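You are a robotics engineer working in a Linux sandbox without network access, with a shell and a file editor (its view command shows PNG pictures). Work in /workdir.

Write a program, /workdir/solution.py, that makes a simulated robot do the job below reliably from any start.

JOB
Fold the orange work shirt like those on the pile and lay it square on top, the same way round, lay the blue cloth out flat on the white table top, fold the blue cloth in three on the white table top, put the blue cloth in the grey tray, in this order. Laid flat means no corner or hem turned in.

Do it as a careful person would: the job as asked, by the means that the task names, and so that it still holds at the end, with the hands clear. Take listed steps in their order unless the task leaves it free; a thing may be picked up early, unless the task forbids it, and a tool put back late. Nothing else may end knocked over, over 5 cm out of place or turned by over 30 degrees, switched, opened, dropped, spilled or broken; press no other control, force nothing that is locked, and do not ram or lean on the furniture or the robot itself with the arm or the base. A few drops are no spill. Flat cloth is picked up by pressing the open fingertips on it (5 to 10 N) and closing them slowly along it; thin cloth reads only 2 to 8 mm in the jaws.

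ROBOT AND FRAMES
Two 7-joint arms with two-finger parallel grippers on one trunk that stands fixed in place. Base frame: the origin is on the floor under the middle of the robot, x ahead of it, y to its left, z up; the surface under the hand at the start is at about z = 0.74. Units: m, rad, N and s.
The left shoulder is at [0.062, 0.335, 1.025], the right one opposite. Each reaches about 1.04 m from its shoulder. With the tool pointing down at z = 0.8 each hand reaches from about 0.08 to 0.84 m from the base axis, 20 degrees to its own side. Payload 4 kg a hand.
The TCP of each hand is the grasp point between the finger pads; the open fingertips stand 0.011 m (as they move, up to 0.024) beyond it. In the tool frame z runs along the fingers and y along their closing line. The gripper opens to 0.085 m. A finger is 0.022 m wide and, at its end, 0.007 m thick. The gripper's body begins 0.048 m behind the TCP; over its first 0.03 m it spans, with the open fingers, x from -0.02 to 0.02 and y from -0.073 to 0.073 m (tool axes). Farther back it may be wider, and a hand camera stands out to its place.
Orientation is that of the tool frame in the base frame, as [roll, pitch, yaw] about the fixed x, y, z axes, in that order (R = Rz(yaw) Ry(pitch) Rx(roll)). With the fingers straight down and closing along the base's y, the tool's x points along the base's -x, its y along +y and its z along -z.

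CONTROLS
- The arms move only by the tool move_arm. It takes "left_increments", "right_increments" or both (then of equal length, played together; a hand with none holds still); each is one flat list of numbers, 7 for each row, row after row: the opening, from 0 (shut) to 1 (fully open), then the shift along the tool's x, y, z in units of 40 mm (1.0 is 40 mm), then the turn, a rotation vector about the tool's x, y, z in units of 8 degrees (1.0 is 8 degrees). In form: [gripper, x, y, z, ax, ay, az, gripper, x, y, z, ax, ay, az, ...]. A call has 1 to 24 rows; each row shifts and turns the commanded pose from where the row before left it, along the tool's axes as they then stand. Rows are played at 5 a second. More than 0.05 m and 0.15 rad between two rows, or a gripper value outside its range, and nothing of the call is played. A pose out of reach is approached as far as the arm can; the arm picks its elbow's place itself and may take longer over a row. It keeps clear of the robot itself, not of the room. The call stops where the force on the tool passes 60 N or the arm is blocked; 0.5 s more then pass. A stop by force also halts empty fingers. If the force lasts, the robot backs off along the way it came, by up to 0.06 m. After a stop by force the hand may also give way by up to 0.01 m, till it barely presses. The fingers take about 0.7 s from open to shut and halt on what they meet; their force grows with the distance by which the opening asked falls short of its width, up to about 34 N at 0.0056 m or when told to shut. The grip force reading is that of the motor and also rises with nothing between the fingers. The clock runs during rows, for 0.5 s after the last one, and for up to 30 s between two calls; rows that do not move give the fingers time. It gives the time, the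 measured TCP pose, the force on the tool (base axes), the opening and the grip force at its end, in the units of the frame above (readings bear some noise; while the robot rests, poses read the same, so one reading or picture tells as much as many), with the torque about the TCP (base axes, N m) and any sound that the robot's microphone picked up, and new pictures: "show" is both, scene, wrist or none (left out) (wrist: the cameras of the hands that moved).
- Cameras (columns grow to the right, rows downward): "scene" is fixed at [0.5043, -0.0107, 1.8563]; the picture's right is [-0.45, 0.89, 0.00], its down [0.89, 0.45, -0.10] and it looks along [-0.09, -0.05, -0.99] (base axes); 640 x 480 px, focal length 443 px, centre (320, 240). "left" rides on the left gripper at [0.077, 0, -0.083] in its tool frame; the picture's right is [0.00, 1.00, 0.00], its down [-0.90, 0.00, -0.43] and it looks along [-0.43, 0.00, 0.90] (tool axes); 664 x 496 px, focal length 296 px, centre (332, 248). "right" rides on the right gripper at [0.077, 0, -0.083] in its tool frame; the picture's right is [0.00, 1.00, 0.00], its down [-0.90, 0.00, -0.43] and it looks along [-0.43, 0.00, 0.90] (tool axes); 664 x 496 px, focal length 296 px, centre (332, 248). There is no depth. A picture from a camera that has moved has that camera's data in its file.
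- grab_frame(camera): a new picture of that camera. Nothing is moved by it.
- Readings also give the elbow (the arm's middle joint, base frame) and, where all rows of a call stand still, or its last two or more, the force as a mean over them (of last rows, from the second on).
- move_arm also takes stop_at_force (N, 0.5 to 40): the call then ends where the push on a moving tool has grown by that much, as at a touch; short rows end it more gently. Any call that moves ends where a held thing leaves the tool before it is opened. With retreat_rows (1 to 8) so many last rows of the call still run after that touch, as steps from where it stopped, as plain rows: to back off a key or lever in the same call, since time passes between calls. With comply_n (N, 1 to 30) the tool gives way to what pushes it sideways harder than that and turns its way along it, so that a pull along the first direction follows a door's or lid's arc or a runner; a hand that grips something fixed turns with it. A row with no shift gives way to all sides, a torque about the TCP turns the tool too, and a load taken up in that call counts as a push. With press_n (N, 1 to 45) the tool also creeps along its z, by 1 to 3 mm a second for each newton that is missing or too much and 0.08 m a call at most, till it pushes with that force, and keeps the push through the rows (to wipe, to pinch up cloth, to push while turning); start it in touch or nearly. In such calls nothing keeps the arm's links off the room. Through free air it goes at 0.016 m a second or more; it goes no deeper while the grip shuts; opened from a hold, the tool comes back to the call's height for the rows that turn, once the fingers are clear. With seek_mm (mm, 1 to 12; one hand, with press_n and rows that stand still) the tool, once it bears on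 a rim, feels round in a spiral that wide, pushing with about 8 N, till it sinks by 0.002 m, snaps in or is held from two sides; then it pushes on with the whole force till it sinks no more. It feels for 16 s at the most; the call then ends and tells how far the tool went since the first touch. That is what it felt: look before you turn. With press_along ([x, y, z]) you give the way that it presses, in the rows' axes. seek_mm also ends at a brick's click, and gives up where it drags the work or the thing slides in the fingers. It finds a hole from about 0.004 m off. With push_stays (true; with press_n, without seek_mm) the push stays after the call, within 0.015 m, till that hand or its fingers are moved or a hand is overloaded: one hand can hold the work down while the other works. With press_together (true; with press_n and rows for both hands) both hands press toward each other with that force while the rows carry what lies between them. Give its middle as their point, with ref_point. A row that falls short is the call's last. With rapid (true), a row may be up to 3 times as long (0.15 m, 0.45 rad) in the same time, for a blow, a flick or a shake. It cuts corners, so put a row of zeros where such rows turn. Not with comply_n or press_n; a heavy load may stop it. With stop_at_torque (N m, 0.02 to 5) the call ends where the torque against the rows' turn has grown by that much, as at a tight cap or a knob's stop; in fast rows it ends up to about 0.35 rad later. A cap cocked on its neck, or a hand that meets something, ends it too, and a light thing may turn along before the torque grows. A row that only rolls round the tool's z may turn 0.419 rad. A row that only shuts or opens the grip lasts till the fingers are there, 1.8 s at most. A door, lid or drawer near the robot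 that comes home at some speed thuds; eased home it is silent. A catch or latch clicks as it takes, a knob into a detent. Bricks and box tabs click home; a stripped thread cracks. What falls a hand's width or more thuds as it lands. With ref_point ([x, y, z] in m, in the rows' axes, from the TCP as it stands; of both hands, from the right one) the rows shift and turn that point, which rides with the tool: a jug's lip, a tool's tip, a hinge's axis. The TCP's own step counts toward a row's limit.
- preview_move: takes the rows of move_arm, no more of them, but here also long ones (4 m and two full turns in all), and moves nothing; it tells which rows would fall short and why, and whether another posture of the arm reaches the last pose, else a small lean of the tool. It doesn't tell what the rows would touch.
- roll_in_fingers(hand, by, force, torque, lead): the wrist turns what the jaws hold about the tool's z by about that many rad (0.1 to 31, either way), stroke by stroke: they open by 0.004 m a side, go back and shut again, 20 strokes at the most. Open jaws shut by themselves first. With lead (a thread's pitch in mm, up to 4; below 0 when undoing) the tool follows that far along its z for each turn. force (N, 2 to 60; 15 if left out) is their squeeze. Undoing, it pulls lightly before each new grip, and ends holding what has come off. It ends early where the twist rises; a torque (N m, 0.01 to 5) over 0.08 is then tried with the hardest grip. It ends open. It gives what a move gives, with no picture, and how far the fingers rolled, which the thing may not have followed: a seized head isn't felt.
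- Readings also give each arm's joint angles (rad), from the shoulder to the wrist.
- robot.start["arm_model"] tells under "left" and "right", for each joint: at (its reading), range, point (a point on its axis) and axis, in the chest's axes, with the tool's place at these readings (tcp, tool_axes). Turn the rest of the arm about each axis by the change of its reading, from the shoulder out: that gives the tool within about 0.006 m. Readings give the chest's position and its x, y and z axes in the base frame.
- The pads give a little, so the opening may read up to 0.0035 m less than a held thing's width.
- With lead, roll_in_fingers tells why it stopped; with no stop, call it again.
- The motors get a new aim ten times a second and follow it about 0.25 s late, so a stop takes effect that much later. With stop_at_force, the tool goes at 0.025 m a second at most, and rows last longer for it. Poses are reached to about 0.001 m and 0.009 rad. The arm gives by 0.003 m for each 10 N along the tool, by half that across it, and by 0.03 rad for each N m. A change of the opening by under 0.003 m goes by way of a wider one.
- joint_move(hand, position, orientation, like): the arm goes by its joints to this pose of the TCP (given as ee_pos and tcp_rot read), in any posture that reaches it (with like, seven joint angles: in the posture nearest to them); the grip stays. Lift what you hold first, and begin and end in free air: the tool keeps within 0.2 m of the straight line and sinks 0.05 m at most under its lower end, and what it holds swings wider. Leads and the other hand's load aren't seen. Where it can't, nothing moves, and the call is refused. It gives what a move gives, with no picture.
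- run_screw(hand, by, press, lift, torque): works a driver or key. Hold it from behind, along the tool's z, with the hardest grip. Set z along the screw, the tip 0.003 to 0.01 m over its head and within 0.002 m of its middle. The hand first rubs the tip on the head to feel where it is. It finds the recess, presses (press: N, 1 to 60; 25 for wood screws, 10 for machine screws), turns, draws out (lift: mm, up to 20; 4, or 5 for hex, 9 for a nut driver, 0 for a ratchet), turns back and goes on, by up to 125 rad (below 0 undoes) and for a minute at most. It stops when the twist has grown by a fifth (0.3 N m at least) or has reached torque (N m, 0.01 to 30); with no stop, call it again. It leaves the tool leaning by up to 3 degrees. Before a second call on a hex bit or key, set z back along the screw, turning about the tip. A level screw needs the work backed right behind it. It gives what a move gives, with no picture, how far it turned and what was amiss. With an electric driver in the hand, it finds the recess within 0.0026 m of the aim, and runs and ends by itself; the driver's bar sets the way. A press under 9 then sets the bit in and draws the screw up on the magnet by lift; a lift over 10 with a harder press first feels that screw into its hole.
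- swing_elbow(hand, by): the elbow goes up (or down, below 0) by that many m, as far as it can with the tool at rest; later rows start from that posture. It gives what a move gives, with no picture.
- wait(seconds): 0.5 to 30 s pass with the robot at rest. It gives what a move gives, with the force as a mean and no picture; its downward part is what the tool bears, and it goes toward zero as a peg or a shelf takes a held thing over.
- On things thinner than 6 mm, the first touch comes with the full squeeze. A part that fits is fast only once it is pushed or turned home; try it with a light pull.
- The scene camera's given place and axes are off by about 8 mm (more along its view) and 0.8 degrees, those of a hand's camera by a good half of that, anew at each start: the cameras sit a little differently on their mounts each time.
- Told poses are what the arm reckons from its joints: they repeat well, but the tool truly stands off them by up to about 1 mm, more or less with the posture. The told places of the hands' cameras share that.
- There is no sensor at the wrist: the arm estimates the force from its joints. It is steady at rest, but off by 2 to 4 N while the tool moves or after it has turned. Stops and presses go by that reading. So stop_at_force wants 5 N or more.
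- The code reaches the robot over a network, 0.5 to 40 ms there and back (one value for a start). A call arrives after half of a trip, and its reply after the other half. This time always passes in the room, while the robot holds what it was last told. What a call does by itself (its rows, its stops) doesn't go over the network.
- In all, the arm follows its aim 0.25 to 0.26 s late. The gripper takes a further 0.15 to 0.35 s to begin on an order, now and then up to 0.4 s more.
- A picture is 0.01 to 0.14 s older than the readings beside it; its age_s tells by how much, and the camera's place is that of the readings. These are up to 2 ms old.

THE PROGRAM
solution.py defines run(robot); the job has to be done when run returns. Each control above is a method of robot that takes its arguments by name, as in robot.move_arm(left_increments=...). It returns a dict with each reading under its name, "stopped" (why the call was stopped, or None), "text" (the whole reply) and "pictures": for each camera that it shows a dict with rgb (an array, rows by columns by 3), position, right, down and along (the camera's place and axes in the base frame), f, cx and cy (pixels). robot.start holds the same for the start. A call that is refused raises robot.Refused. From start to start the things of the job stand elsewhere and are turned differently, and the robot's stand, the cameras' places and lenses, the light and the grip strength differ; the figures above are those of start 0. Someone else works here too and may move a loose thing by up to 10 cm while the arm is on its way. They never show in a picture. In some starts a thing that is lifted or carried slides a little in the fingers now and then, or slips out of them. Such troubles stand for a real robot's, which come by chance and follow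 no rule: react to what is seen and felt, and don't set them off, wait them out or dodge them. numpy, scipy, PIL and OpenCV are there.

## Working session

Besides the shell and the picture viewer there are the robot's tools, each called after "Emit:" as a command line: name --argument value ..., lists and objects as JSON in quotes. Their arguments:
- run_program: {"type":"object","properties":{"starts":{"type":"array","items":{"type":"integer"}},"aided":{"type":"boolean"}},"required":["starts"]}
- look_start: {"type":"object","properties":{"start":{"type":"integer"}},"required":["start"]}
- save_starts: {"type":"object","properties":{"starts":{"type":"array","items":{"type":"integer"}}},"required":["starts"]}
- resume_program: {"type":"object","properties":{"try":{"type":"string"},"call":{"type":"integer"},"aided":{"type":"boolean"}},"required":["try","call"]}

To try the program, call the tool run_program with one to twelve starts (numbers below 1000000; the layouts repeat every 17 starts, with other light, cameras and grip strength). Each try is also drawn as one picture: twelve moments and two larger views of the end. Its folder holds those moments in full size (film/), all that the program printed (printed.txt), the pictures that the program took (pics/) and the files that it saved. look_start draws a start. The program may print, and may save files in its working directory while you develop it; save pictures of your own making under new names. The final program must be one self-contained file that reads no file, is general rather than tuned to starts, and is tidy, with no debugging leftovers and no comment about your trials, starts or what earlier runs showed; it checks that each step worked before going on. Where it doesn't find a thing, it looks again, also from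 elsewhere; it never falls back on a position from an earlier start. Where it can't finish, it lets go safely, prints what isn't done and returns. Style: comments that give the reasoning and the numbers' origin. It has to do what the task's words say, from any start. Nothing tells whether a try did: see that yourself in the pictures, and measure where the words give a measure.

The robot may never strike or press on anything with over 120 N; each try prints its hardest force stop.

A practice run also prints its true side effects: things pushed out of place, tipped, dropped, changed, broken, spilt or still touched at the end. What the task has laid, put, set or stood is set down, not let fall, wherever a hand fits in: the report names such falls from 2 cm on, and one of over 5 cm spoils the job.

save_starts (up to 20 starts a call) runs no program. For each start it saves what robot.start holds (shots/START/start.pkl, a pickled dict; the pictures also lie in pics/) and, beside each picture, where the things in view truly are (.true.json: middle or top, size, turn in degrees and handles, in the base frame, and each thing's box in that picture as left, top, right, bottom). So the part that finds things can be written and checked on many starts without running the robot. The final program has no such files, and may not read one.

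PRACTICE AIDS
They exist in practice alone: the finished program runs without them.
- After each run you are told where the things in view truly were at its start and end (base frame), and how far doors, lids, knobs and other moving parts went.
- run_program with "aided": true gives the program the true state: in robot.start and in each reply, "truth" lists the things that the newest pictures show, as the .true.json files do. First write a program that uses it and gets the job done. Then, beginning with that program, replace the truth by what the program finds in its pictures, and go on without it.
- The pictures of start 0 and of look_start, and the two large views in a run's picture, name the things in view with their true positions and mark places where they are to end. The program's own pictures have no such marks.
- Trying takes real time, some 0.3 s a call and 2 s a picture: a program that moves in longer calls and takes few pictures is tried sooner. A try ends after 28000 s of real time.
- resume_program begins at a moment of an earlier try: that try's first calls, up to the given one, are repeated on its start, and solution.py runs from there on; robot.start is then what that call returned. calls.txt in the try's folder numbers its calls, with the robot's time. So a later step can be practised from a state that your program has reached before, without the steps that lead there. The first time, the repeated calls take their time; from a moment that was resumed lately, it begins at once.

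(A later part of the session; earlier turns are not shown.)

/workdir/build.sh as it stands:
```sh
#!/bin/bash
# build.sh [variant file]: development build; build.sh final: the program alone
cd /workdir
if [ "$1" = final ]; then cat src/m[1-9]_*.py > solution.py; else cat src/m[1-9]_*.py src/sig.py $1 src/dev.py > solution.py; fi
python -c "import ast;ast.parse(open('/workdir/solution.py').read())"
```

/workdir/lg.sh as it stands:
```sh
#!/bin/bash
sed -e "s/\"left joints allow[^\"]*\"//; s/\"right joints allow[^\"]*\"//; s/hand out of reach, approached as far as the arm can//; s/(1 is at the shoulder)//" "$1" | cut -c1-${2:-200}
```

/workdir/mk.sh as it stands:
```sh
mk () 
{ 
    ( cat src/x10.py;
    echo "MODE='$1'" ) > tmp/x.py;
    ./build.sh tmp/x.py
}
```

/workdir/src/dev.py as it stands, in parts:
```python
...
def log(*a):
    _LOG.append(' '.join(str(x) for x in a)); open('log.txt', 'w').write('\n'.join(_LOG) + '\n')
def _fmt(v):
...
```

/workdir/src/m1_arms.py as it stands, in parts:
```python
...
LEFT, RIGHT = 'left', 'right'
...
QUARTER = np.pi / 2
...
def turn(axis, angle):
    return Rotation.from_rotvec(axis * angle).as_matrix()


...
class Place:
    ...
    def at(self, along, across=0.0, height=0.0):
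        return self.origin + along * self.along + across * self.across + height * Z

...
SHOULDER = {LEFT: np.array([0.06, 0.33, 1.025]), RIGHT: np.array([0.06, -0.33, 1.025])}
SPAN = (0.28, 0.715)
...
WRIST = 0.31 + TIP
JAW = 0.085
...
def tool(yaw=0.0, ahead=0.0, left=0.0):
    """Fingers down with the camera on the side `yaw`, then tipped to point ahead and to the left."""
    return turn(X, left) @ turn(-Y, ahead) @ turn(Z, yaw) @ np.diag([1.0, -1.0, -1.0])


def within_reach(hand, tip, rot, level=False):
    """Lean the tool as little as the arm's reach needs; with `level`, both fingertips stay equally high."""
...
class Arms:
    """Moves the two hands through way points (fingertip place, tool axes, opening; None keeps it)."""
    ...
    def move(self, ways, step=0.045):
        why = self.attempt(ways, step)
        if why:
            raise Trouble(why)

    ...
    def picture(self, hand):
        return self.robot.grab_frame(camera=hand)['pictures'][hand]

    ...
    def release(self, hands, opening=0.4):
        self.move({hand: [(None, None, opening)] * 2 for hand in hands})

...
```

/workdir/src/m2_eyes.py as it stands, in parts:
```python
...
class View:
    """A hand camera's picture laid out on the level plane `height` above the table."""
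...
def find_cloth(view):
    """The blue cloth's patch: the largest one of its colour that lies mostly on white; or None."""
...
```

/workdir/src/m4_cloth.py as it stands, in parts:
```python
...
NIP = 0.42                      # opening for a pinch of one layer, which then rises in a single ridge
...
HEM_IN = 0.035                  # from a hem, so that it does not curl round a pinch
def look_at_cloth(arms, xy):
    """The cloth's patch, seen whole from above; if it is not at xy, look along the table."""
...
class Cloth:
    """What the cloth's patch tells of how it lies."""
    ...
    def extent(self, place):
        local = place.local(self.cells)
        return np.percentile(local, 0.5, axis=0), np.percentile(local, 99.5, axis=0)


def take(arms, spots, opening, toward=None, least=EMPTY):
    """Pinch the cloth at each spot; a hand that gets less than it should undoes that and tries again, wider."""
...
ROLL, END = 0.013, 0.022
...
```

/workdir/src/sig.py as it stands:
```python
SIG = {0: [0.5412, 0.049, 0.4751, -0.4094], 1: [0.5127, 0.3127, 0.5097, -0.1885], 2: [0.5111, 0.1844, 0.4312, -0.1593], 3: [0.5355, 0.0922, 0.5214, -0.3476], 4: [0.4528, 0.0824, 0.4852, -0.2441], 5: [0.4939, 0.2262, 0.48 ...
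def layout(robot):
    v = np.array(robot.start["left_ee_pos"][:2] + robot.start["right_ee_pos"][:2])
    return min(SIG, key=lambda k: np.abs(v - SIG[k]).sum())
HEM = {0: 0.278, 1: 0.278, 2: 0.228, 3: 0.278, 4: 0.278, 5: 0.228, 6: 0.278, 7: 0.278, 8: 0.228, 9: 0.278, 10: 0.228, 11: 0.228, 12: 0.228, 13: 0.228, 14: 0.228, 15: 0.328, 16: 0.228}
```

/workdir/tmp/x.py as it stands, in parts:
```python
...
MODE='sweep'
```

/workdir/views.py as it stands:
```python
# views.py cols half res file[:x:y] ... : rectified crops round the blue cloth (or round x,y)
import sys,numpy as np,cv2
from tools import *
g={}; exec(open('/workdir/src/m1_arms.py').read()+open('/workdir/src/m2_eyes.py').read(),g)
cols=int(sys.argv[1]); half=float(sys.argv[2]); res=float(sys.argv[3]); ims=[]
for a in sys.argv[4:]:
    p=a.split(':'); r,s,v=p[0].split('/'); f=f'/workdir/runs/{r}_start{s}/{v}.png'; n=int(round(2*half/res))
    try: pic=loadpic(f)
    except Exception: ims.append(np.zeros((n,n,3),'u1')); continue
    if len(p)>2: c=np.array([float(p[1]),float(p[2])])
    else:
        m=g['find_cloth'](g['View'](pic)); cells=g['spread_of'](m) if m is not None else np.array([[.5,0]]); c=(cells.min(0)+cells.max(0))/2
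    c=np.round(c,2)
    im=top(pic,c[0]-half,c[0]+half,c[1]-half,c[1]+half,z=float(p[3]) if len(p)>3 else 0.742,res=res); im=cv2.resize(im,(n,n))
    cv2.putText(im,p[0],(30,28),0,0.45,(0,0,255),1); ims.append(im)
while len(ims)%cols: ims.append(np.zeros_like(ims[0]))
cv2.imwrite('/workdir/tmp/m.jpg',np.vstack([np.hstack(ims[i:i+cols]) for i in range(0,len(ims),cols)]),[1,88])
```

```bash
cd /workdir; ./lg.sh runs/038_start37/log.txt | grep -v "^  v" | sed 's/look_at_cloth.*->//' | cut -c1-140; python views.py 3 0.17 0.0008 $(grep -A1 FOLDED runs/038_start37/log.txt | grep -o "^  v[0-9]*" | sed 's/  /038\/37\//'); grep -A1 FOLDED runs/038_start37/log.txt | grep "^  v"
```

```text
[71s c2]  Cloth(P(0.472,-0.084,-7.8) sh 1.052 size 0.270 0.269 dent 0.004 miss 0.010 [1.1, 1.1, 1.4, 1.3] True)
  stroke 0.42>0.00 l[0.53, 0.005, 0.743] gap 4.5 r[0.498, -0.187, 0.742] gap 1.5 3.9s
  stroke 0.00>0.42 l[0.352, 0.031, 0.742] gap 36.3 r[0.327, -0.163, 0.743] gap 36.3 3.3s
FOLDED press
[91s c8]  Cloth(P(0.381,-0.067,-5.3) sh 0.399 size 0.275 0.102 dent 0.003 miss 0.011 [1.6, 2.0, 1.7, 1.1] False)
[93s c10]  Cloth(P(0.383,-0.067,-5.3) sh 0.397 size 0.274 0.102 dent 0.004 miss 0.011 [1.4, 1.9, 1.6, 1.0] False)
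[109s c15] wipe l [[0.43, 0.05], [0.5, 0.11], [0.6, 0.09], [0.62, -0.0], [0.56, -0.08], [0.5, -0.16], [0.43, -0.23]]
[118s c20]  Cloth(P(0.453,-0.105,5.9) sh 0.398 size 0.101 0.275 dent 0.003 miss 0.010 [2.0, 1.6, 1.2, 2.5] False)
[132s c24] wipe r [[0.5, -0.22], [0.58, -0.27], [0.67, -0.25], [0.69, -0.15], [0.62, -0.08], [0.55, -0.01], [0.48, 0.06], [0.46, 0.08]]
[137s c26]  Cloth(P(0.494,-0.033,-3.9) sh 0.398 size 0.272 0.100 dent 0.002 miss 0.007 [1.2, 1.4, 1.3, 0.9] False)
  stroke 0.42>0.00 r[0.469, 0.069, 0.744] gap 4.8 8.5s
  stroke 0.00>0.42 r[0.479, 0.048, 0.742] gap 35.1 3.5s
[161s c31] lift_and_trail ([0.468, 0.067, 0.74],[-0.258, 0.966, 0.0],0.368,[0.48, 0.05, 0.74]) -> None
[164s c33]  Cloth(P(0.510,-0.082,28.0) sh 0.479 size 0.175 0.285 dent 0.020 miss 0.078 [0.9, 2.5] False)
[177s c37] wipe r [[0.61, -0.13], [0.71, -0.13], [0.78, -0.06], [0.74, 0.03], [0.65, 0.06], [0.55, 0.08], [0.45, 0.1], [0.4, 0.11]]
[184s c41]  Cloth(P(0.491,0.021,27.3) sh 0.728 size 0.240 0.260 dent 0.032 miss 0.055 [1.5, 0.7, 0.9, 1.8] False)
[195s c45] wipe r [[0.63, -0.03], [0.73, -0.07], [0.79, -0.1]]
[198s c47]  Cloth(P(0.647,-0.040,26.0) sh 0.781 size 0.252 0.268 dent 0.033 miss 0.057 [1.1, 0.8, 0.9, 1.4] False)
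[208s c51] wipe l [[0.57, 0.05], [0.48, 0.09], [0.43, 0.11]]
[211s c53]  Cloth(P(0.527,0.032,35.3) sh 0.746 size 0.227 0.268 dent 0.020 miss 0.038 [1.4, 0.7, 0.8, 1.0] False)
[222s c57] wipe r [[0.67, -0.0], [0.77, -0.03], [0.81, -0.05]]
[226s c59]  Cloth(P(0.657,-0.017,33.3) sh 0.790 size 0.249 0.265 dent 0.035 miss 0.046 [1.4, 0.7, 1.0, 1.8] False)
[233s c62] wipe l [[0.56, 0.05], [0.46, 0.07], [0.38, 0.08]]
[236s c64]  Cloth(P(0.508,0.037,41.7) sh 0.767 size 0.201 0.269 dent 0.004 miss 0.015 [1.7, 0.9, 0.9] False)
[246s c68] wipe r [[0.52, -0.11], [0.52, -0.21], [0.52, -0.26]]
[249s c70]  Cloth(P(0.510,-0.106,38.3) sh 0.808 size 0.204 0.276 dent 0.004 miss 0.009 [1.6, 0.8, 0.9, 1.3] False)
[256s c73] wipe r [[0.65, -0.15], [0.75, -0.16], [0.77, -0.16]]
[259s c75]  Cloth(P(0.615,-0.133,38.0) sh 0.839 size 0.254 0.270 dent 0.038 miss 0.038 [1.4, 0.8, 0.9, 1.3] False)
[268s c79] wipe l [[0.62, 0.02], [0.63, 0.12], [0.63, 0.14]]
[272s c81]  Cloth(P(0.621,-0.016,38.2) sh 0.865 size 0.259 0.271 dent 0.030 miss 0.044 [1.5, 0.8, 0.9, 1.7] False)
[278s c84] wipe r [[0.6, -0.16], [0.53, -0.23], [0.47, -0.28]]
[281s c86]  Cloth(P(0.539,-0.143,20.4) sh 0.887 size 0.266 0.271 dent 0.022 miss 0.051 [1.5, 0.7, 0.9, 2.4] False)
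  stroke 0.42>0.00 r[0.494, -0.116, 0.743] gap 1.2 4.9s
  stroke 0.00>0.42 r[0.569, -0.149, 0.742] gap 36.0 4.9s
[298s c90] lift_and_trail ([0.493, -0.116, 0.74],[0.92, -0.392, 0.0],0.147,[0.569, -0.148, 0.74]) -> None
[301s c92]  Cloth(P(0.497,-0.125,-33.0) sh 0.238 size 0.171 0.127 dent 0.031 miss 0.046 [1.4, 2.3, 1.2] False)
[314s c96] wipe r [[0.5, -0.04], [0.5, 0.05], [0.59, 0.09], [0.67, 0.03], [0.74, -0.05]]
[318s c98]  Cloth(P(0.647,0.020,28.3) sh 0.278 size 0.117 0.212 dent 0.008 miss 0.037 [2.1, 2.9, 1.2] False)
[332s c102] wipe r [[0.65, -0.05], [0.58, -0.11], [0.49, -0.09], [0.43, -0.01], [0.39, 0.06]]
[339s c106]  Cloth(P(0.451,0.018,1.0) sh 0.249 size 0.206 0.117 dent 0.030 miss 0.029 [2.5, 3.0, 1.0, 1.2] False)
[357s c111] wipe r [[0.38, 0.05], [0.34, 0.14], [0.38, 0.23], [0.47, 0.23], [0.54, 0.16], [0.6, 0.08], [0.66, 0.0], [0.72, -0.08], [0.74, -0
[360s c113]  Cloth(P(0.676,-0.085,13.0) sh 0.247 size 0.210 0.118 dent 0.028 miss 0.036 [2.1, 1.4, 2.8, 1.3] False)
  stroke 0.42>0.00 r[0.611, -0.086, 0.743] gap 4.8 9.5s
  stroke 0.00>0.42 r[0.377, -0.106, 0.742] gap 36.0 3.8s
[389s c119] lift_and_trail ([0.61, -0.087, 0.74],[-0.988, -0.156, 0.0],0.368,[0.378, -0.107, 0.74]) -> None
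[393s c121]  Cloth(P(0.500,-0.096,29.0) sh 0.430 size 0.274 0.145 dent 0.030 miss 0.054 [0.9, 0.6, 1.8, 2.2] False)
[402s c124] wipe r [[0.51, -0.15], [0.56, -0.23], [0.66, -0.22], [0.73, -0.15], [0.75, -0.14]]
[406s c126]  Cloth(P(0.657,-0.147,19.4) sh 0.628 size 0.227 0.272 dent 0.037 miss 0.081 [1.8, 1.5, 0.7, 2.2] False)
[413s c129] wipe r [[0.53, -0.07], [0.44, -0.03], [0.35, 0.02]]
[417s c133]  Cloth(P(0.442,-0.064,38.6) sh 0.749 size 0.252 0.266 dent 0.022 miss 0.060 [2.9, 1.4, 0.6, 2.3] False)
[424s c136] wipe r [[0.59, -0.08], [0.69, -0.08], [0.77, -0.08]]
[427s c138]  Cloth(P(0.607,-0.070,42.6) sh 0.845 size 0.261 0.267 dent 0.028 miss 0.047 [2.1, 1.3, 0.9, 2.3] False)
[433s c141] wipe r [[0.49, -0.02], [0.39, -0.02], [0.37, -0.02]]
[436s c143]  Cloth(P(0.489,-0.055,-43.2) sh 0.845 size 0.252 0.270 dent 0.022 miss 0.038 [2.3, 1.6, 0.9, 1.8] False)
[442s c146] wipe r [[0.65, -0.06], [0.75, -0.04], [0.77, -0.04]]
[445s c148]  Cloth(P(0.611,-0.049,-40.9) sh 0.852 size 0.259 0.268 dent 0.028 miss 0.040 [2.0, 1.4, 0.8, 1.3] False)
[451s c151] wipe r [[0.48, -0.02], [0.38, -0.03], [0.36, -0.03]]
[454s c153]  Cloth(P(0.490,-0.051,-36.4) sh 0.847 size 0.251 0.269 dent 0.024 miss 0.035 [2.1, 1.2, 0.7, 1.6] False)
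  stroke 0.42>0.00 r[0.509, -0.176, 0.743] gap 4.5 8.3s
  stroke 0.00>0.42 r[0.521, -0.224, 0.742] gap 36.0 5.1s
[479s c158] lift_and_trail ([0.508, -0.178, 0.74],[0.042, -0.999, 0.0],0.368,[0.522, -0.225, 0.74]) -> None
Traceback (most recent call last):
  File "solution.py", line 1174, in run
    (globals().get('experiment') or _run)(_Spy(robot))
    ~~~~~~~~~~~~~~~~~~~~~~~~~~~~~~~~~~~~~^^^^^^^^^^^^^
  File "solution.py", line 1092, in experiment
    cloth = spread_cloth(arms, xy, bench)
  File "solution.py", line 905, in spread_cloth
    raise Trouble('the cloth would not lie flat')
<run_path>.Trouble: the cloth would not lie flat

real 690
  v02 r CLOTH own[[0.393,-0.207,0.745],[0.416,0.055,0.749],[0.343,0.067],[0.316,-0.19]] top0.759 open0.39 
```

View /workdir/tmp/m.jpg

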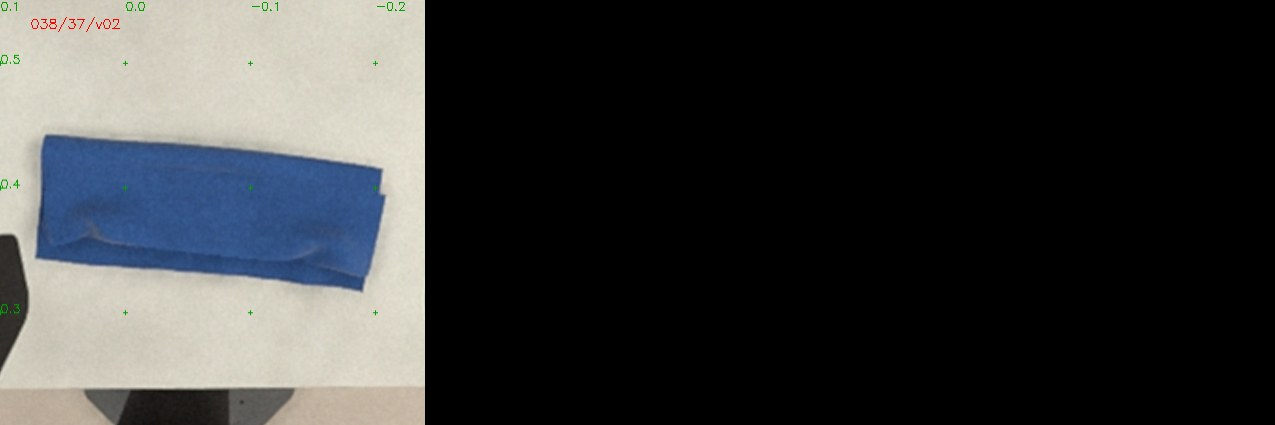

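```bash
cd /workdir; grep "^  v" runs/038_start37/log.txt | cut -c1-130 | sed -n 6,24p; python views.py 6 0.2 0.0015 $(for i in 07 09 10 11 12 13 14 15 16 17 18 19; do echo 038/37/v$i; done)
```

```text
  v06 r CLOTH own[[0.51,-0.17,0.745],[0.521,0.095,0.744],[0.455,0.103],[0.435,-0.161]] top0.758 open0.39 
  v07 r CLOTH own[[0.596,-0.105],[0.499,0.073],[0.536,-0.076],[0.523,-0.239]] top0.783 open0.46 
  v08 l CLOTH own[[0.436,0.085],[0.418,-0.107],[0.655,-0.04],[0.533,0.19]] top0.766 open0.72 
  v09 l CLOTH own[[0.436,0.085],[0.418,-0.107],[0.655,-0.04],[0.533,0.19]] top0.766 open0.72
  v10 r CLOTH own[[0.57,0.028],[0.565,-0.171],[0.814,-0.107],[0.687,0.127]] top0.764 open0.75 
  v11 l CLOTH own[[0.433,0.089],[0.49,-0.119],[0.695,-0.008],[0.54,0.203]] top0.765 open0.74
  v12 l CLOTH own[[0.544,0.042],[0.593,-0.153],[0.833,-0.059],[0.681,0.16]] top0.763 open0.77 
  v13 l CLOTH own[[0.371,0.061],[0.508,-0.117],[0.67,0.004],[0.5,0.201]] top0.762 open0.75
  v14 r CLOTH own[[0.403,-0.028],[0.5,-0.265],[0.668,-0.151],[0.503,0.056]] top0.758 open0.77 
  v15 r CLOTH own[[0.522,-0.045],[0.563,-0.283],[0.792,-0.164],[0.621,0.04]] top0.762 open0.8 
  v16 r CLOTH own[[0.535,0.067],[0.576,-0.177],[0.8,-0.045],[0.631,0.162]] top0.758 open0.82 
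  v17 r CLOTH own[[0.495,-0.041],[0.451,-0.296],[0.706,-0.225],[0.607,0.024]] top0.761 open0.83 
  v18 r CLOTH own[[0.46,-0.1,0.791],[0.407,-0.167,0.765],[0.58,-0.091],[0.473,-0.124]] top0.811 open0.23 
  v19 l CLOTH own[[0.684,0.058,0.755],[0.579,0.109,0.751],[0.632,-0.068],[0.664,0.04]] top0.799 open0.26 
  v20 r CLOTH own[[0.461,-0.031,0.764],[0.55,0.022,0.759],[0.37,0.075],[0.449,-0.012]] top0.803 open0.25 
  v21 l CLOTH own[[0.461,-0.031,0.764],[0.55,0.022,0.759],[0.37,0.075],[0.449,-0.012]] top0.803 open0.25
  v22 l CLOTH own[[0.644,-0.028,0.76],[0.567,-0.087,0.756],[0.752,-0.118],[0.665,-0.037]] top0.802 open0.26 
  v23 r CLOTH own[[0.561,-0.084],[0.366,-0.122],[0.511,-0.176],[0.65,-0.096,0.746]] top0.788 open0.43 
  v24 r CLOTH own[[0.598,-0.095],[0.592,-0.314],[0.769,-0.131],[0.655,-0.03,0.745]] top0.78 open0.61 
```

View /workdir/tmp/m.jpg

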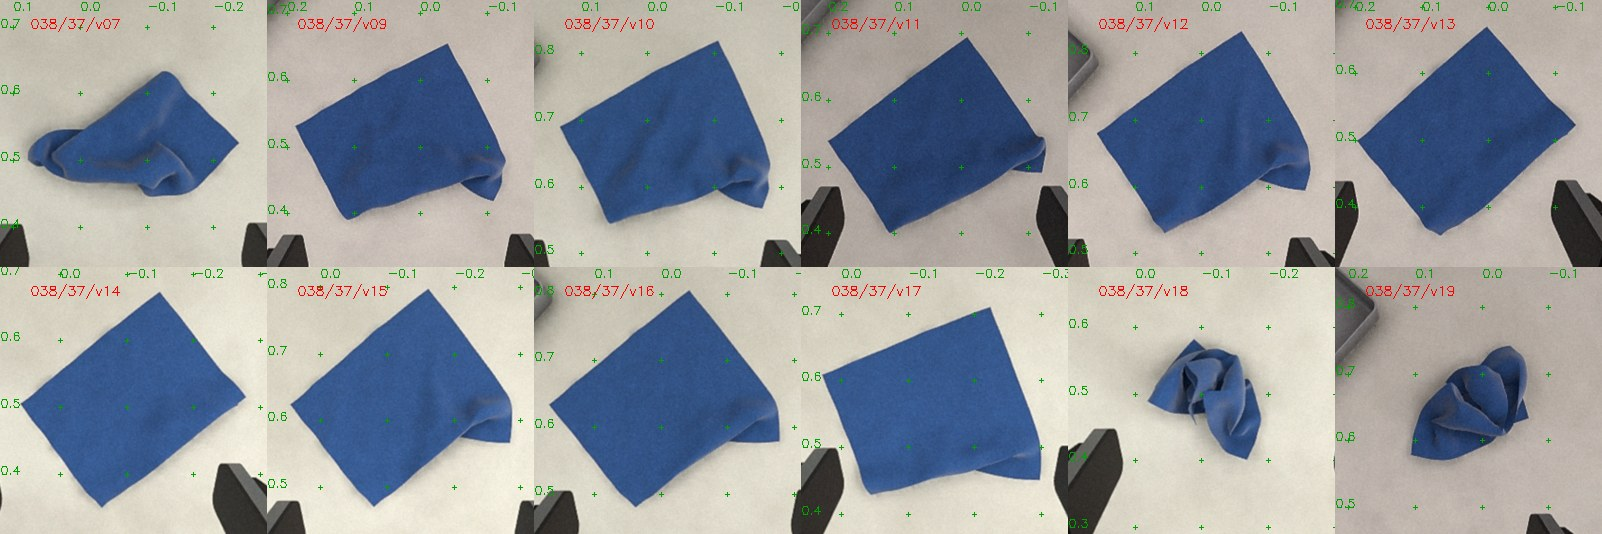

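```bash
cd /workdir; . mk.sh; mk high
```

```text
(no output)
```

Emit:
resume_program --try "032_start37" --call 25 --aided true

```text
start 37: the program ran to its end; ended at 87 s after 7 calls; force stops 0; side effects: none; picture: runs/039_start37/film.png
truly, at the start (base frame, m): orange work shirt middle [0.645, -0.3, 0.742], its own corners (two of the hem, then the upper outer ends) [[0.278, -0.051, 0.742], [0.278, -0.549, 0.742], [0.827, -0.662, 0.741], [0.827, 0.062, 0.741]], the middle of its top edge [0.959, -0.3, 0.742], 100% lying open; blue cloth middle [0.419, 0.107, 0.753], its own corners [[0.337, 0.182, 0.742], [0.384, 0.105, 0.741], [0.396, -0.016, 0.741], [0.552, 0.087, 0.741]], 43% lying open; white table top top [0.63, -0.3, 0.74], turned -90.0 degrees; wash tray top [0.714, 0.315, 0.744], turned 138.0 degrees; grey tray middle [0.714, 0.315, 0.757], turned 138.0 degrees
truly, at the end (base frame, m): blue cloth middle [0.37, -0.07, 0.745], its own corners [[0.38, -0.206, 0.748], [0.421, 0.054, 0.747], [0.348, 0.063, 0.741], [0.332, -0.2, 0.741]], 33% lying open; white table top top [0.63, -0.3, 0.74], turned -90.0 degrees; wash tray top [0.714, 0.315, 0.744], turned 138.0 degrees; grey tray middle [0.714, 0.315, 0.757], turned 138.0 degrees
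```

Emit:
resume_program --try "032_start28" --call 22 --aided true

```text
start 28: the program ran to its end; ended at 80 s after 7 calls; force stops 0; side effects: none; picture: runs/040_start28/film.png
truly, at the start (base frame, m): orange work shirt middle [0.595, -0.25, 0.742], its own corners (two of the hem, then the upper outer ends) [[0.228, -0.001, 0.742], [0.228, -0.499, 0.742], [0.777, -0.612, 0.741], [0.777, 0.112, 0.741]], the middle of its top edge [0.909, -0.25, 0.742], 100% lying open; blue cloth middle [0.369, 0.157, 0.753], its own corners [[0.287, 0.232, 0.742], [0.334, 0.155, 0.741], [0.346, 0.034, 0.741], [0.502, 0.137, 0.741]], 43% lying open; white table top top [0.58, -0.25, 0.74], turned -90.0 degrees; wash tray top [0.754, 0.329, 0.744], turned 61.0 degrees
truly, at the end (base frame, m): orange work shirt middle [0.786, -0.777, 0.769], its own corners (two of the hem, then the upper outer ends) [[0.747, -0.535, 0.749], [0.599, -0.603, 0.742], [0.782, -0.719, 0.741], [0.801, -0.705, 0.741]], the middle of its top edge [0.866, -0.766, 0.748], 22% lying open; blue cloth middle [0.385, -0.098, 0.745], its own corners [[0.441, -0.217, 0.748], [0.375, 0.036, 0.743], [0.31, 0.017, 0.741], [0.376, -0.238, 0.741]], 37% lying open; white table top top [0.58, -0.25, 0.74], turned -90.0 degrees; wash tray top [0.754, 0.329, 0.744], turned 61.0 degrees; grey tray middle [0.754, 0.329, 0.757], turned 61.0 degrees
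```

```bash
cd /workdir; . mk.sh; mk press
```

```text
(no output)
```

Emit:
resume_program --try "032_start28" --call 22 --aided true

```text
start 28: the program ran to its end; ended at 81 s after 7 calls; force stops 0; side effects: none; picture: runs/041_start28/film.png
truly, at the start (base frame, m): orange work shirt middle [0.595, -0.25, 0.742], its own corners (two of the hem, then the upper outer ends) [[0.228, -0.001, 0.742], [0.228, -0.499, 0.742], [0.777, -0.612, 0.741], [0.777, 0.112, 0.741]], the middle of its top edge [0.909, -0.25, 0.742], 100% lying open; blue cloth middle [0.369, 0.157, 0.753], its own corners [[0.287, 0.232, 0.742], [0.334, 0.155, 0.741], [0.346, 0.034, 0.741], [0.502, 0.137, 0.741]], 43% lying open; white table top top [0.58, -0.25, 0.74], turned -90.0 degrees; wash tray top [0.754, 0.329, 0.744], turned 61.0 degrees
truly, at the end (base frame, m): orange work shirt middle [0.786, -0.777, 0.769], its own corners (two of the hem, then the upper outer ends) [[0.747, -0.535, 0.749], [0.599, -0.603, 0.742], [0.782, -0.719, 0.741], [0.801, -0.705, 0.741]], the middle of its top edge [0.866, -0.766, 0.748], 22% lying open; blue cloth middle [0.389, -0.096, 0.744], its own corners [[0.447, -0.222, 0.747], [0.384, 0.034, 0.745], [0.307, 0.021, 0.741], [0.367, -0.233, 0.741]], 39% lying open; white table top top [0.58, -0.25, 0.74], turned -90.0 degrees; wash tray top [0.754, 0.329, 0.744], turned 61.0 degrees; grey tray middle [0.754, 0.329, 0.757], turned 61.0 degrees
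```

```bash
cd /workdir; for r in 039 040 041; do ./lg.sh runs/${r}_start*/log.txt | tail -n +3; done; python views.py 3 0.17 0.0008 039/37/v02 040/28/v02 041/28/v02
```

```text
  stroke 0.42>0.00 l[0.531, 0.004, 0.743] gap 4.8 r[0.498, -0.187, 0.742] gap 2.1 3.8s
  v02 r CLOTH own[[0.38,-0.206,0.748],[0.421,0.054,0.747],[0.348,0.063],[0.332,-0.2]] top0.768 open0.33 
[87s c7] look_at_cloth ([0.472, -0.085, 0.74]) -> Cloth(P(0.369,-0.067,-9.4) sh 0.340 size 0.271 0.097 dent 0.007 miss 0.008 [1.7, 1.4, 1.0, 2.5] False)
real 38
  stroke 0.42>0.00 l[0.499, 0.019, 0.743] gap 1.9 r[0.541, -0.165, 0.743] gap 2.4 3.3s
  v02 r CLOTH own[[0.441,-0.217,0.748],[0.375,0.036],[0.31,0.017],[0.376,-0.238]] top0.768 open0.37 
[80s c7] look_at_cloth ([0.478, -0.082, 0.74]) -> Cloth(P(0.382,-0.103,10.7) sh 0.355 size 0.097 0.268 dent 0.008 miss 0.007 [1.2, 1.4, 1.1] False)
real 39
  stroke 0.42>0.00 l[0.5, 0.019, 0.743] gap 1.9 r[0.541, -0.164, 0.743] gap 2.4 3.4s
  stroke 0.00>0.42 l[0.325, -0.017, 0.744] gap 35.9 r[0.369, -0.207, 0.743] gap 35.9 3.3s
  v02 r CLOTH own[[0.447,-0.222,0.747],[0.384,0.034,0.745],[0.307,0.021],[0.367,-0.233]] top0.77 open0.39 
[81s c7] look_at_cloth ([0.478, -0.082, 0.74]) -> Cloth(P(0.386,-0.102,12.9) sh 0.383 size 0.100 0.271 dent 0.005 miss 0.006 [1.5, 0.7, 1.0] False)
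real 49
```

View /workdir/tmp/m.jpg

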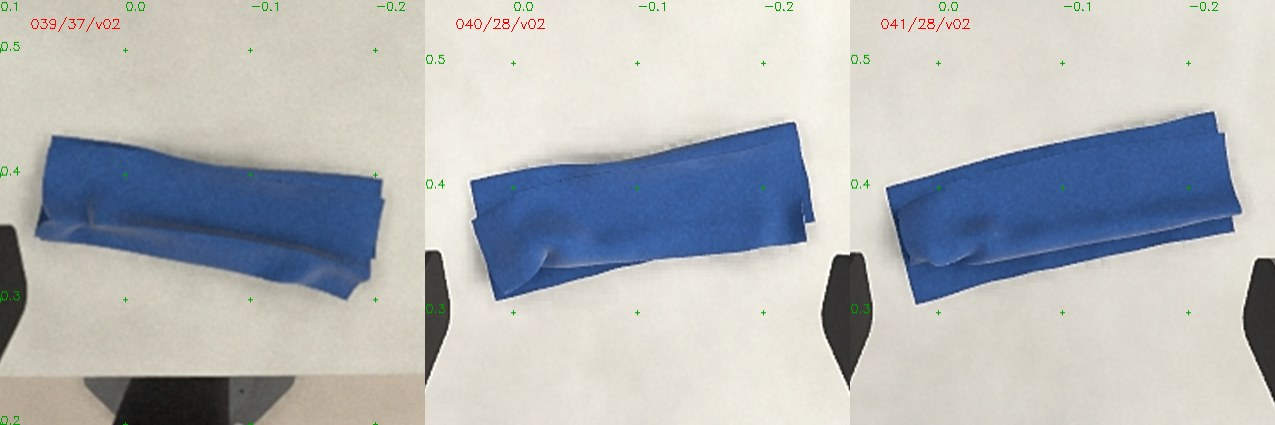

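```bash
cd /workdir; python -c "
import cv2,numpy as np,glob
a=cv2.imread('runs/032_start44/v08.png'); b=cv2.imread('runs/032_start36/v09.png')
f=lambda x:np.clip((x/255.)**0.7*300,0,255).astype('u1')
cv2.imwrite('tmp/m.jpg',np.hstack([f(a),f(b)]),[1,92])"; python - <<'E'
import json,glob
t=json.load(open(sorted(glob.glob('/workdir/shots/0/pics/*scene.true.json'))[0]))
for x in (t if isinstance(t,list) else t['things']):
    if 'cloth' in x['name'] or 'tray' in x['name']: print(x)
E
```

```text
{'name': 'blue cloth', 'centre': [0.419, 0.057, 0.753], 'corners': [[0.416, 0.155, 0.744], [0.337, 0.132, 0.742], [0.396, -0.066, 0.741], [0.552, 0.037, 0.741]], 'top_z': 0.794, 'own_corners': [[0.337, 0.132, 0.742], [0.384, 0.055, 0.741], [0.396, -0.066, 0.741], [0.552, 0.037, 0.741]], 'lies_open': 0.43, 'box': [309, 235, 397, 290]}
{'name': 'wash tray', 'top': [0.561, 0.265, 0.744], 'size': [0.324, 0.144], 'yaw': 2.0}
{'name': 'grey tray', 'centre': [0.561, 0.265, 0.757], 'size': [0.33, 0.15, 0.035], 'yaw': 2.0, 'tilt': 0, 'foot_top_z': [0.74, 0.775], 'box': [351, 310, 461, 432]}
```

View /workdir/tmp/m.jpg

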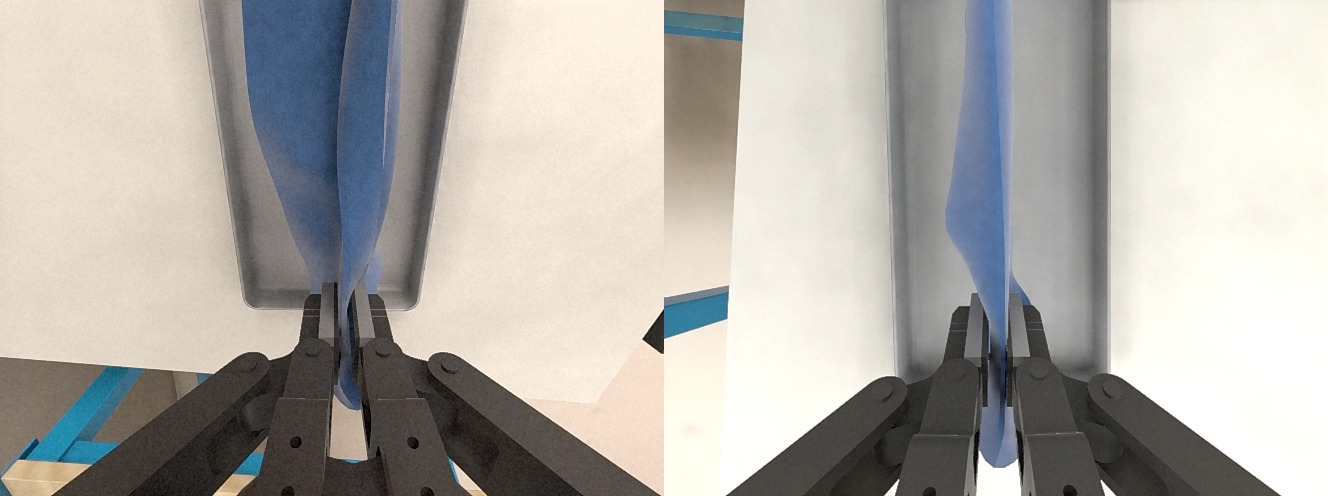

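```bash
cd /workdir; cat > src/x12.py <<'E'
def fold_y(arms, cloth, way, LEAN):
    # way: +1 folds away from the robot
    place = cloth.place
    low, high = cloth.extent(place)
    third = (high[0] - low[0]) / 3
    across = {LEFT: high[1] - HEM_IN, RIGHT: low[1] + HEM_IN}
    goal = high[0] if way > 0 else low[0]
    def grip(hand, back, height, lean=0.0):
        tip = place.at(goal - way * back, across[hand], height)
        rot = turn(place.across, way * lean) @ tool(place.yaw + (QUARTER if hand == LEFT else -QUARTER))
        return tip, within_reach(hand, tip, rot, level=True)
    take(arms, {hand: grip(hand, 2 * third + ROLL, 0) for hand in across}, NIP, dict.fromkeys(across, way * place.along))
    radius = third + ROLL - NIP * JAW / 2
    arc = [(third + s * radius, h * radius, l * LEAN) for s, h, l in ((0.75, 0.4, 0), (0.35, 0.75, 0.2), (-0.1, 0.85, 0.5), (-0.55, 0.6, 0.8))]
    go = lambda pts, g=None, step=0.02: arms.move({hand: [(*grip(hand, *at), g) for at in pts] for hand in across}, step=step)
    go(arc + [(0.018, 0.016, LEAN)])
    arms.release(across, 0.2)
    go([(-0.025, 0.025, LEAN)], step=0.015)
def experiment(robot):
    _A['cloth'] = True
    arms = Arms(robot)
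    cloth = Cloth(find_cloth(View(arms.picture(RIGHT)))); log(_fmt(cloth))
    fold_y(arms, cloth, *MODE)
    look_at_cloth(arms, cloth.middle)
E
cat > mk.sh <<'E'
mk(){ (cat src/$1.py; echo "MODE=$2") > tmp/x.py; ./build.sh tmp/x.py; }
E
. mk.sh; mk x12 "(1,0.6)"
```

```text
(no output)
```

Emit:
resume_program --try "032_start28" --call 22 --aided true

```text
start 28: the program ran to its end; ended at 81 s after 8 calls; force stops 0; side effects: none; picture: runs/042_start28/film.png
truly, at the start (base frame, m): orange work shirt middle [0.595, -0.25, 0.742], its own corners (two of the hem, then the upper outer ends) [[0.228, -0.001, 0.742], [0.228, -0.499, 0.742], [0.777, -0.612, 0.741], [0.777, 0.112, 0.741]], the middle of its top edge [0.909, -0.25, 0.742], 100% lying open; blue cloth middle [0.369, 0.157, 0.753], its own corners [[0.287, 0.232, 0.742], [0.334, 0.155, 0.741], [0.346, 0.034, 0.741], [0.502, 0.137, 0.741]], 43% lying open; white table top top [0.58, -0.25, 0.74], turned -90.0 degrees; wash tray top [0.754, 0.329, 0.744], turned 61.0 degrees
truly, at the end (base frame, m): orange work shirt middle [0.786, -0.777, 0.769], its own corners (two of the hem, then the upper outer ends) [[0.747, -0.535, 0.749], [0.599, -0.603, 0.742], [0.782, -0.719, 0.741], [0.801, -0.705, 0.741]], the middle of its top edge [0.866, -0.766, 0.748], 22% lying open; blue cloth middle [0.561, -0.066, 0.745], its own corners [[0.637, -0.19, 0.741], [0.583, 0.067, 0.741], [0.511, 0.064, 0.749], [0.545, -0.179, 0.757]], 39% lying open; white table top top [0.58, -0.25, 0.74], turned -90.0 degrees; wash tray top [0.754, 0.329, 0.744], turned 61.0 degrees; grey tray middle [0.754, 0.329, 0.757], turned 61.0 degrees
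```

Emit:
resume_program --try "032_start37" --call 25 --aided true

```text
start 37: the program ran to its end; ended at 91 s after 8 calls; force stops 0; side effects: none; picture: runs/043_start37/film.png
truly, at the start (base frame, m): orange work shirt middle [0.645, -0.3, 0.742], its own corners (two of the hem, then the upper outer ends) [[0.278, -0.051, 0.742], [0.278, -0.549, 0.742], [0.827, -0.662, 0.741], [0.827, 0.062, 0.741]], the middle of its top edge [0.959, -0.3, 0.742], 100% lying open; blue cloth middle [0.419, 0.107, 0.753], its own corners [[0.337, 0.182, 0.742], [0.384, 0.105, 0.741], [0.396, -0.016, 0.741], [0.552, 0.087, 0.741]], 43% lying open; white table top top [0.63, -0.3, 0.74], turned -90.0 degrees; wash tray top [0.714, 0.315, 0.744], turned 138.0 degrees; grey tray middle [0.714, 0.315, 0.757], turned 138.0 degrees
truly, at the end (base frame, m): blue cloth middle [0.592, -0.091, 0.745], its own corners [[0.588, -0.231, 0.741], [0.676, 0.018, 0.741], [0.598, 0.044, 0.762], [0.516, -0.187, 0.76]], 34% lying open; white table top top [0.63, -0.3, 0.74], turned -90.0 degrees; wash tray top [0.714, 0.315, 0.744], turned 138.0 degrees; grey tray middle [0.714, 0.315, 0.757], turned 138.0 degrees
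```

```bash
cd /workdir; for r in 042 043; do ./lg.sh runs/${r}_start*/log.txt | tail -n +3; done; python views.py 3 0.17 0.0008 042/28/v02 043/37/v02
```

```text
  stroke 0.42>0.00 l[0.418, -0.001, 0.743] gap 2.4 r[0.462, -0.182, 0.743] gap 1.9 3.3s
  v02 r CLOTH own[[0.637,-0.19],[0.583,0.067],[0.511,0.064,0.749],[0.545,-0.179,0.757]] top0.763 open0.39 
[81s c8] look_at_cloth ([0.478, -0.082, 0.74]) -> Cloth(P(0.561,-0.073,10.7) sh 0.389 size 0.100 0.281 dent 0.003 miss 0.009 [1.0, 1.0, 2.0] False)
real 40
  stroke 0.42>0.00 l[0.447, 0.015, 0.743] gap 3.6 r[0.417, -0.176, 0.742] gap 2.1 3.3s
  v02 r CLOTH own[[0.588,-0.231],[0.676,0.018],[0.598,0.044,0.762],[0.516,-0.187,0.76]] top0.769 open0.34 
[91s c8] look_at_cloth ([0.472, -0.085, 0.74]) -> Cloth(P(0.600,-0.087,-19.7) sh 0.331 size 0.281 0.082 dent 0.003 miss 0.010 [1.7, 1.1, 1.0] False)
real 56
```

View /workdir/tmp/m.jpg

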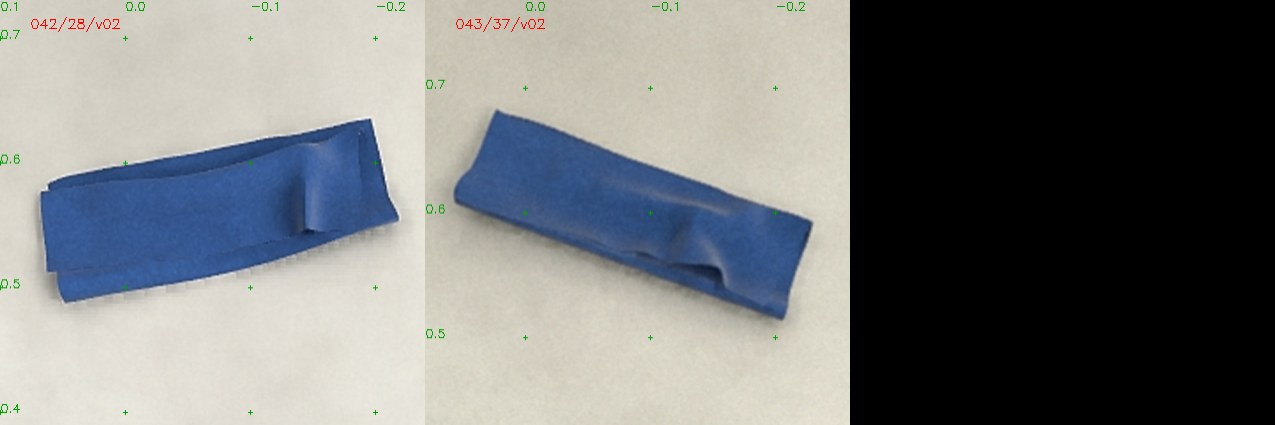

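```bash
cd /workdir; cat > src/x12.py <<'E'
def fold_y(arms, cloth, LEAN, END):
    place = cloth.place
    low, high = cloth.extent(place)
    third = (high[0] - low[0]) / 3
    radius = third + ROLL - NIP * JAW / 2
    way = [(2 * third + ROLL, 0, 0)]
    way += [(third + s * radius, h * radius, l) for s, h, l in ((0.75, 0.4, 0), (0.35, 0.75, 0.2), (-0.1, 0.85, 0.5), (-0.55, 0.6, 0.8))]
    way += [(END, 0.016, 1), (-0.025, 0.025, 1)]
    def poses(hand, across, aslant, lean):
        side = np.sign(SHOULDER[hand][1])
        rot = turn(place.along, -side * aslant) @ tool(place.yaw + side * QUARTER)
        return [(place.at(high[0] - back, across, height), turn(place.across, share * lean) @ rot, None) for back, height, share in way]
    def plan(hand, across):
        def cost(c):
            spans = [np.linalg.norm(tip - WRIST * rot[:, 2] - SHOULDER[hand]) for tip, rot, _ in poses(hand, across, *c)]
            return c[0] - 2 * c[1] + 50 * (max(0, max(spans) - SPAN[1]) + max(0, SPAN[0] - min(spans)))
        best = min(itertools.product(np.arange(0, 0.61, 0.1), np.arange(0, LEAN + 0.01, 0.1)), key=cost); log(hand, np.round(best, 1))
        return poses(hand, across, *best)
    ways = {LEFT: plan(LEFT, high[1] - HEM_IN), RIGHT: plan(RIGHT, low[1] + HEM_IN)}
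    take(arms, {hand: w[0][:2] for hand, w in ways.items()}, NIP, dict.fromkeys(ways, place.along))
    arms.move({hand: w[1:-1] for hand, w in ways.items()}, step=0.02)
    arms.release(ways, 0.2)
    arms.move({hand: w[-1:] for hand, w in ways.items()}, step=0.015)
def experiment(robot):
    _A['cloth'] = True
    arms = Arms(robot)
    cloth = Cloth(find_cloth(View(arms.picture(RIGHT)))); log(_fmt(cloth))
    fold_y(arms, cloth, *MODE)
    look_at_cloth(arms, cloth.middle)
E
. mk.sh; mk x12 "(0.6,0.018)"
```

```text
(no output)
```

Emit:
resume_program --try "032_start28" --call 22 --aided true

```text
start 28: the program ran to its end; ended at 85 s after 9 calls; force stops 0; side effects: none; picture: runs/044_start28/film.png
truly, at the start (base frame, m): orange work shirt middle [0.595, -0.25, 0.742], its own corners (two of the hem, then the upper outer ends) [[0.228, -0.001, 0.742], [0.228, -0.499, 0.742], [0.777, -0.612, 0.741], [0.777, 0.112, 0.741]], the middle of its top edge [0.909, -0.25, 0.742], 100% lying open; blue cloth middle [0.369, 0.157, 0.753], its own corners [[0.287, 0.232, 0.742], [0.334, 0.155, 0.741], [0.346, 0.034, 0.741], [0.502, 0.137, 0.741]], 43% lying open; white table top top [0.58, -0.25, 0.74], turned -90.0 degrees; wash tray top [0.754, 0.329, 0.744], turned 61.0 degrees
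truly, at the end (base frame, m): orange work shirt middle [0.786, -0.777, 0.769], its own corners (two of the hem, then the upper outer ends) [[0.747, -0.535, 0.749], [0.599, -0.603, 0.742], [0.782, -0.719, 0.741], [0.801, -0.705, 0.741]], the middle of its top edge [0.866, -0.766, 0.748], 22% lying open; blue cloth middle [0.567, -0.054, 0.745], its own corners [[0.637, -0.179, 0.741], [0.596, 0.078, 0.741], [0.561, 0.085, 0.747], [0.538, -0.151, 0.756]], 40% lying open; white table top top [0.58, -0.25, 0.74], turned -90.0 degrees; wash tray top [0.754, 0.329, 0.744], turned 61.0 degrees; grey tray middle [0.754, 0.329, 0.757], turned 61.0 degrees
```

Emit:
resume_program --try "032_start37" --call 25 --aided true

```text
start 37: the program ran to its end; ended at 88 s after 8 calls; force stops 0; side effects: none; picture: runs/045_start37/film.png
truly, at the start (base frame, m): orange work shirt middle [0.645, -0.3, 0.742], its own corners (two of the hem, then the upper outer ends) [[0.278, -0.051, 0.742], [0.278, -0.549, 0.742], [0.827, -0.662, 0.741], [0.827, 0.062, 0.741]], the middle of its top edge [0.959, -0.3, 0.742], 100% lying open; blue cloth middle [0.419, 0.107, 0.753], its own corners [[0.337, 0.182, 0.742], [0.384, 0.105, 0.741], [0.396, -0.016, 0.741], [0.552, 0.087, 0.741]], 43% lying open; white table top top [0.63, -0.3, 0.74], turned -90.0 degrees; wash tray top [0.714, 0.315, 0.744], turned 138.0 degrees; grey tray middle [0.714, 0.315, 0.757], turned 138.0 degrees
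truly, at the end (base frame, m): blue cloth middle [0.558, -0.102, 0.745], its own corners [[0.569, -0.243, 0.741], [0.615, 0.016, 0.741], [0.541, 0.036, 0.76], [0.503, -0.221, 0.747]], 34% lying open; white table top top [0.63, -0.3, 0.74], turned -90.0 degrees; wash tray top [0.714, 0.315, 0.744], turned 138.0 degrees; grey tray middle [0.714, 0.315, 0.757], turned 138.0 degrees
```

Emit:
resume_program --try "032_start44" --call 29 --aided true

```text
start 44: the program ran to its end; ended at 104 s after 9 calls; force stops 0; side effects: none; picture: runs/046_start44/film.png
truly, at the start (base frame, m): orange work shirt middle [0.595, -0.25, 0.742], its own corners (two of the hem, then the upper outer ends) [[0.228, -0.001, 0.742], [0.228, -0.499, 0.742], [0.777, -0.612, 0.741], [0.777, 0.112, 0.741]], the middle of its top edge [0.909, -0.25, 0.742], 100% lying open; blue cloth middle [0.368, 0.157, 0.754], its own corners [[0.287, 0.232, 0.742], [0.334, 0.155, 0.741], [0.346, 0.034, 0.741], [0.442, 0.134, 0.787]], 39% lying open; white table top top [0.58, -0.25, 0.74], turned -90.0 degrees; wash tray top [0.53, 0.23, 0.744], turned -90.0 degrees; grey tray middle [0.53, 0.23, 0.757], turned -90.0 degrees
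truly, at the end (base frame, m): orange work shirt middle [0.772, -0.798, 0.771], its own corners (two of the hem, then the upper outer ends) [[0.691, -0.556, 0.755], [0.686, -0.668, 0.742], [0.794, -0.83, 0.741], [0.802, -0.622, 0.745]], the middle of its top edge [0.856, -0.851, 0.744], 22% lying open; blue cloth middle [0.565, -0.159, 0.743], its own corners [[0.526, -0.025, 0.755], [0.562, -0.285, 0.746], [0.621, -0.294, 0.741], [0.618, -0.037, 0.741]], 41% lying open; white table top top [0.58, -0.25, 0.74], turned -90.0 degrees; wash tray top [0.537, 0.256, 0.744], turned -85.0 degrees; grey tray middle [0.537, 0.256, 0.757], turned -85.0 degrees
```

```bash
cd /workdir; for r in 044 045 046; do ./lg.sh runs/${r}_start*/log.txt | tail -n +3; done; python views.py 3 0.17 0.0008 044/28/v02 045/37/v02 046/44/v02
```

```text
left [0.3 0.6]
right [0.  0.2]
  stroke 0.42>0.00 l[0.419, 0.0, 0.746] gap 2.4 3.3s
  stroke 0.42>0.00 r[0.463, -0.184, 0.743] gap 1.6 4.0s
  v02 r CLOTH own[[0.637,-0.179],[0.596,0.078],[0.561,0.085,0.747],[0.538,-0.151,0.756]] top0.773 open0.4 
[85s c9] look_at_cloth ([0.478, -0.082, 0.74]) -> Cloth(P(0.567,-0.058,7.6) sh 0.402 size 0.102 0.285 dent 0.012 miss 0.011 [2.2, 1.0, 2.2] False)
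real 43
left [0.  0.1]
right [0.1 0.5]
  stroke 0.42>0.00 l[0.447, 0.016, 0.743] gap 2.4 r[0.417, -0.175, 0.743] gap 2.4 3.4s
  v02 r CLOTH own[[0.569,-0.243],[0.615,0.016],[0.541,0.036,0.76],[0.503,-0.221,0.747]] top0.768 open0.34 
[88s c8] look_at_cloth ([0.472, -0.085, 0.74]) -> Cloth(P(0.566,-0.098,-9.8) sh 0.350 size 0.277 0.095 dent 0.014 miss 0.007 [0.9, 1.7, 0.9, 2.3] False)
real 39
left [0.5 0.4]
right [0.  0.4]
  stroke 0.42>0.00 l[0.424, -0.07, 0.747] gap 2.0 3.3s
  stroke 0.42>0.00 r[0.426, -0.264, 0.743] gap 5.6 3.4s
  v02 r CLOTH own[[0.526,-0.025,0.755],[0.562,-0.285,0.746],[0.621,-0.294],[0.618,-0.037]] top0.757 open0.41 
[104s c9] look_at_cloth ([0.465, -0.166, 0.74]) -> Cloth(P(0.570,-0.158,2.5) sh 0.408 size 0.109 0.281 dent 0.010 miss 0.015 [1.0, 2.4, 2.3, 2.1] False)
real 55
```

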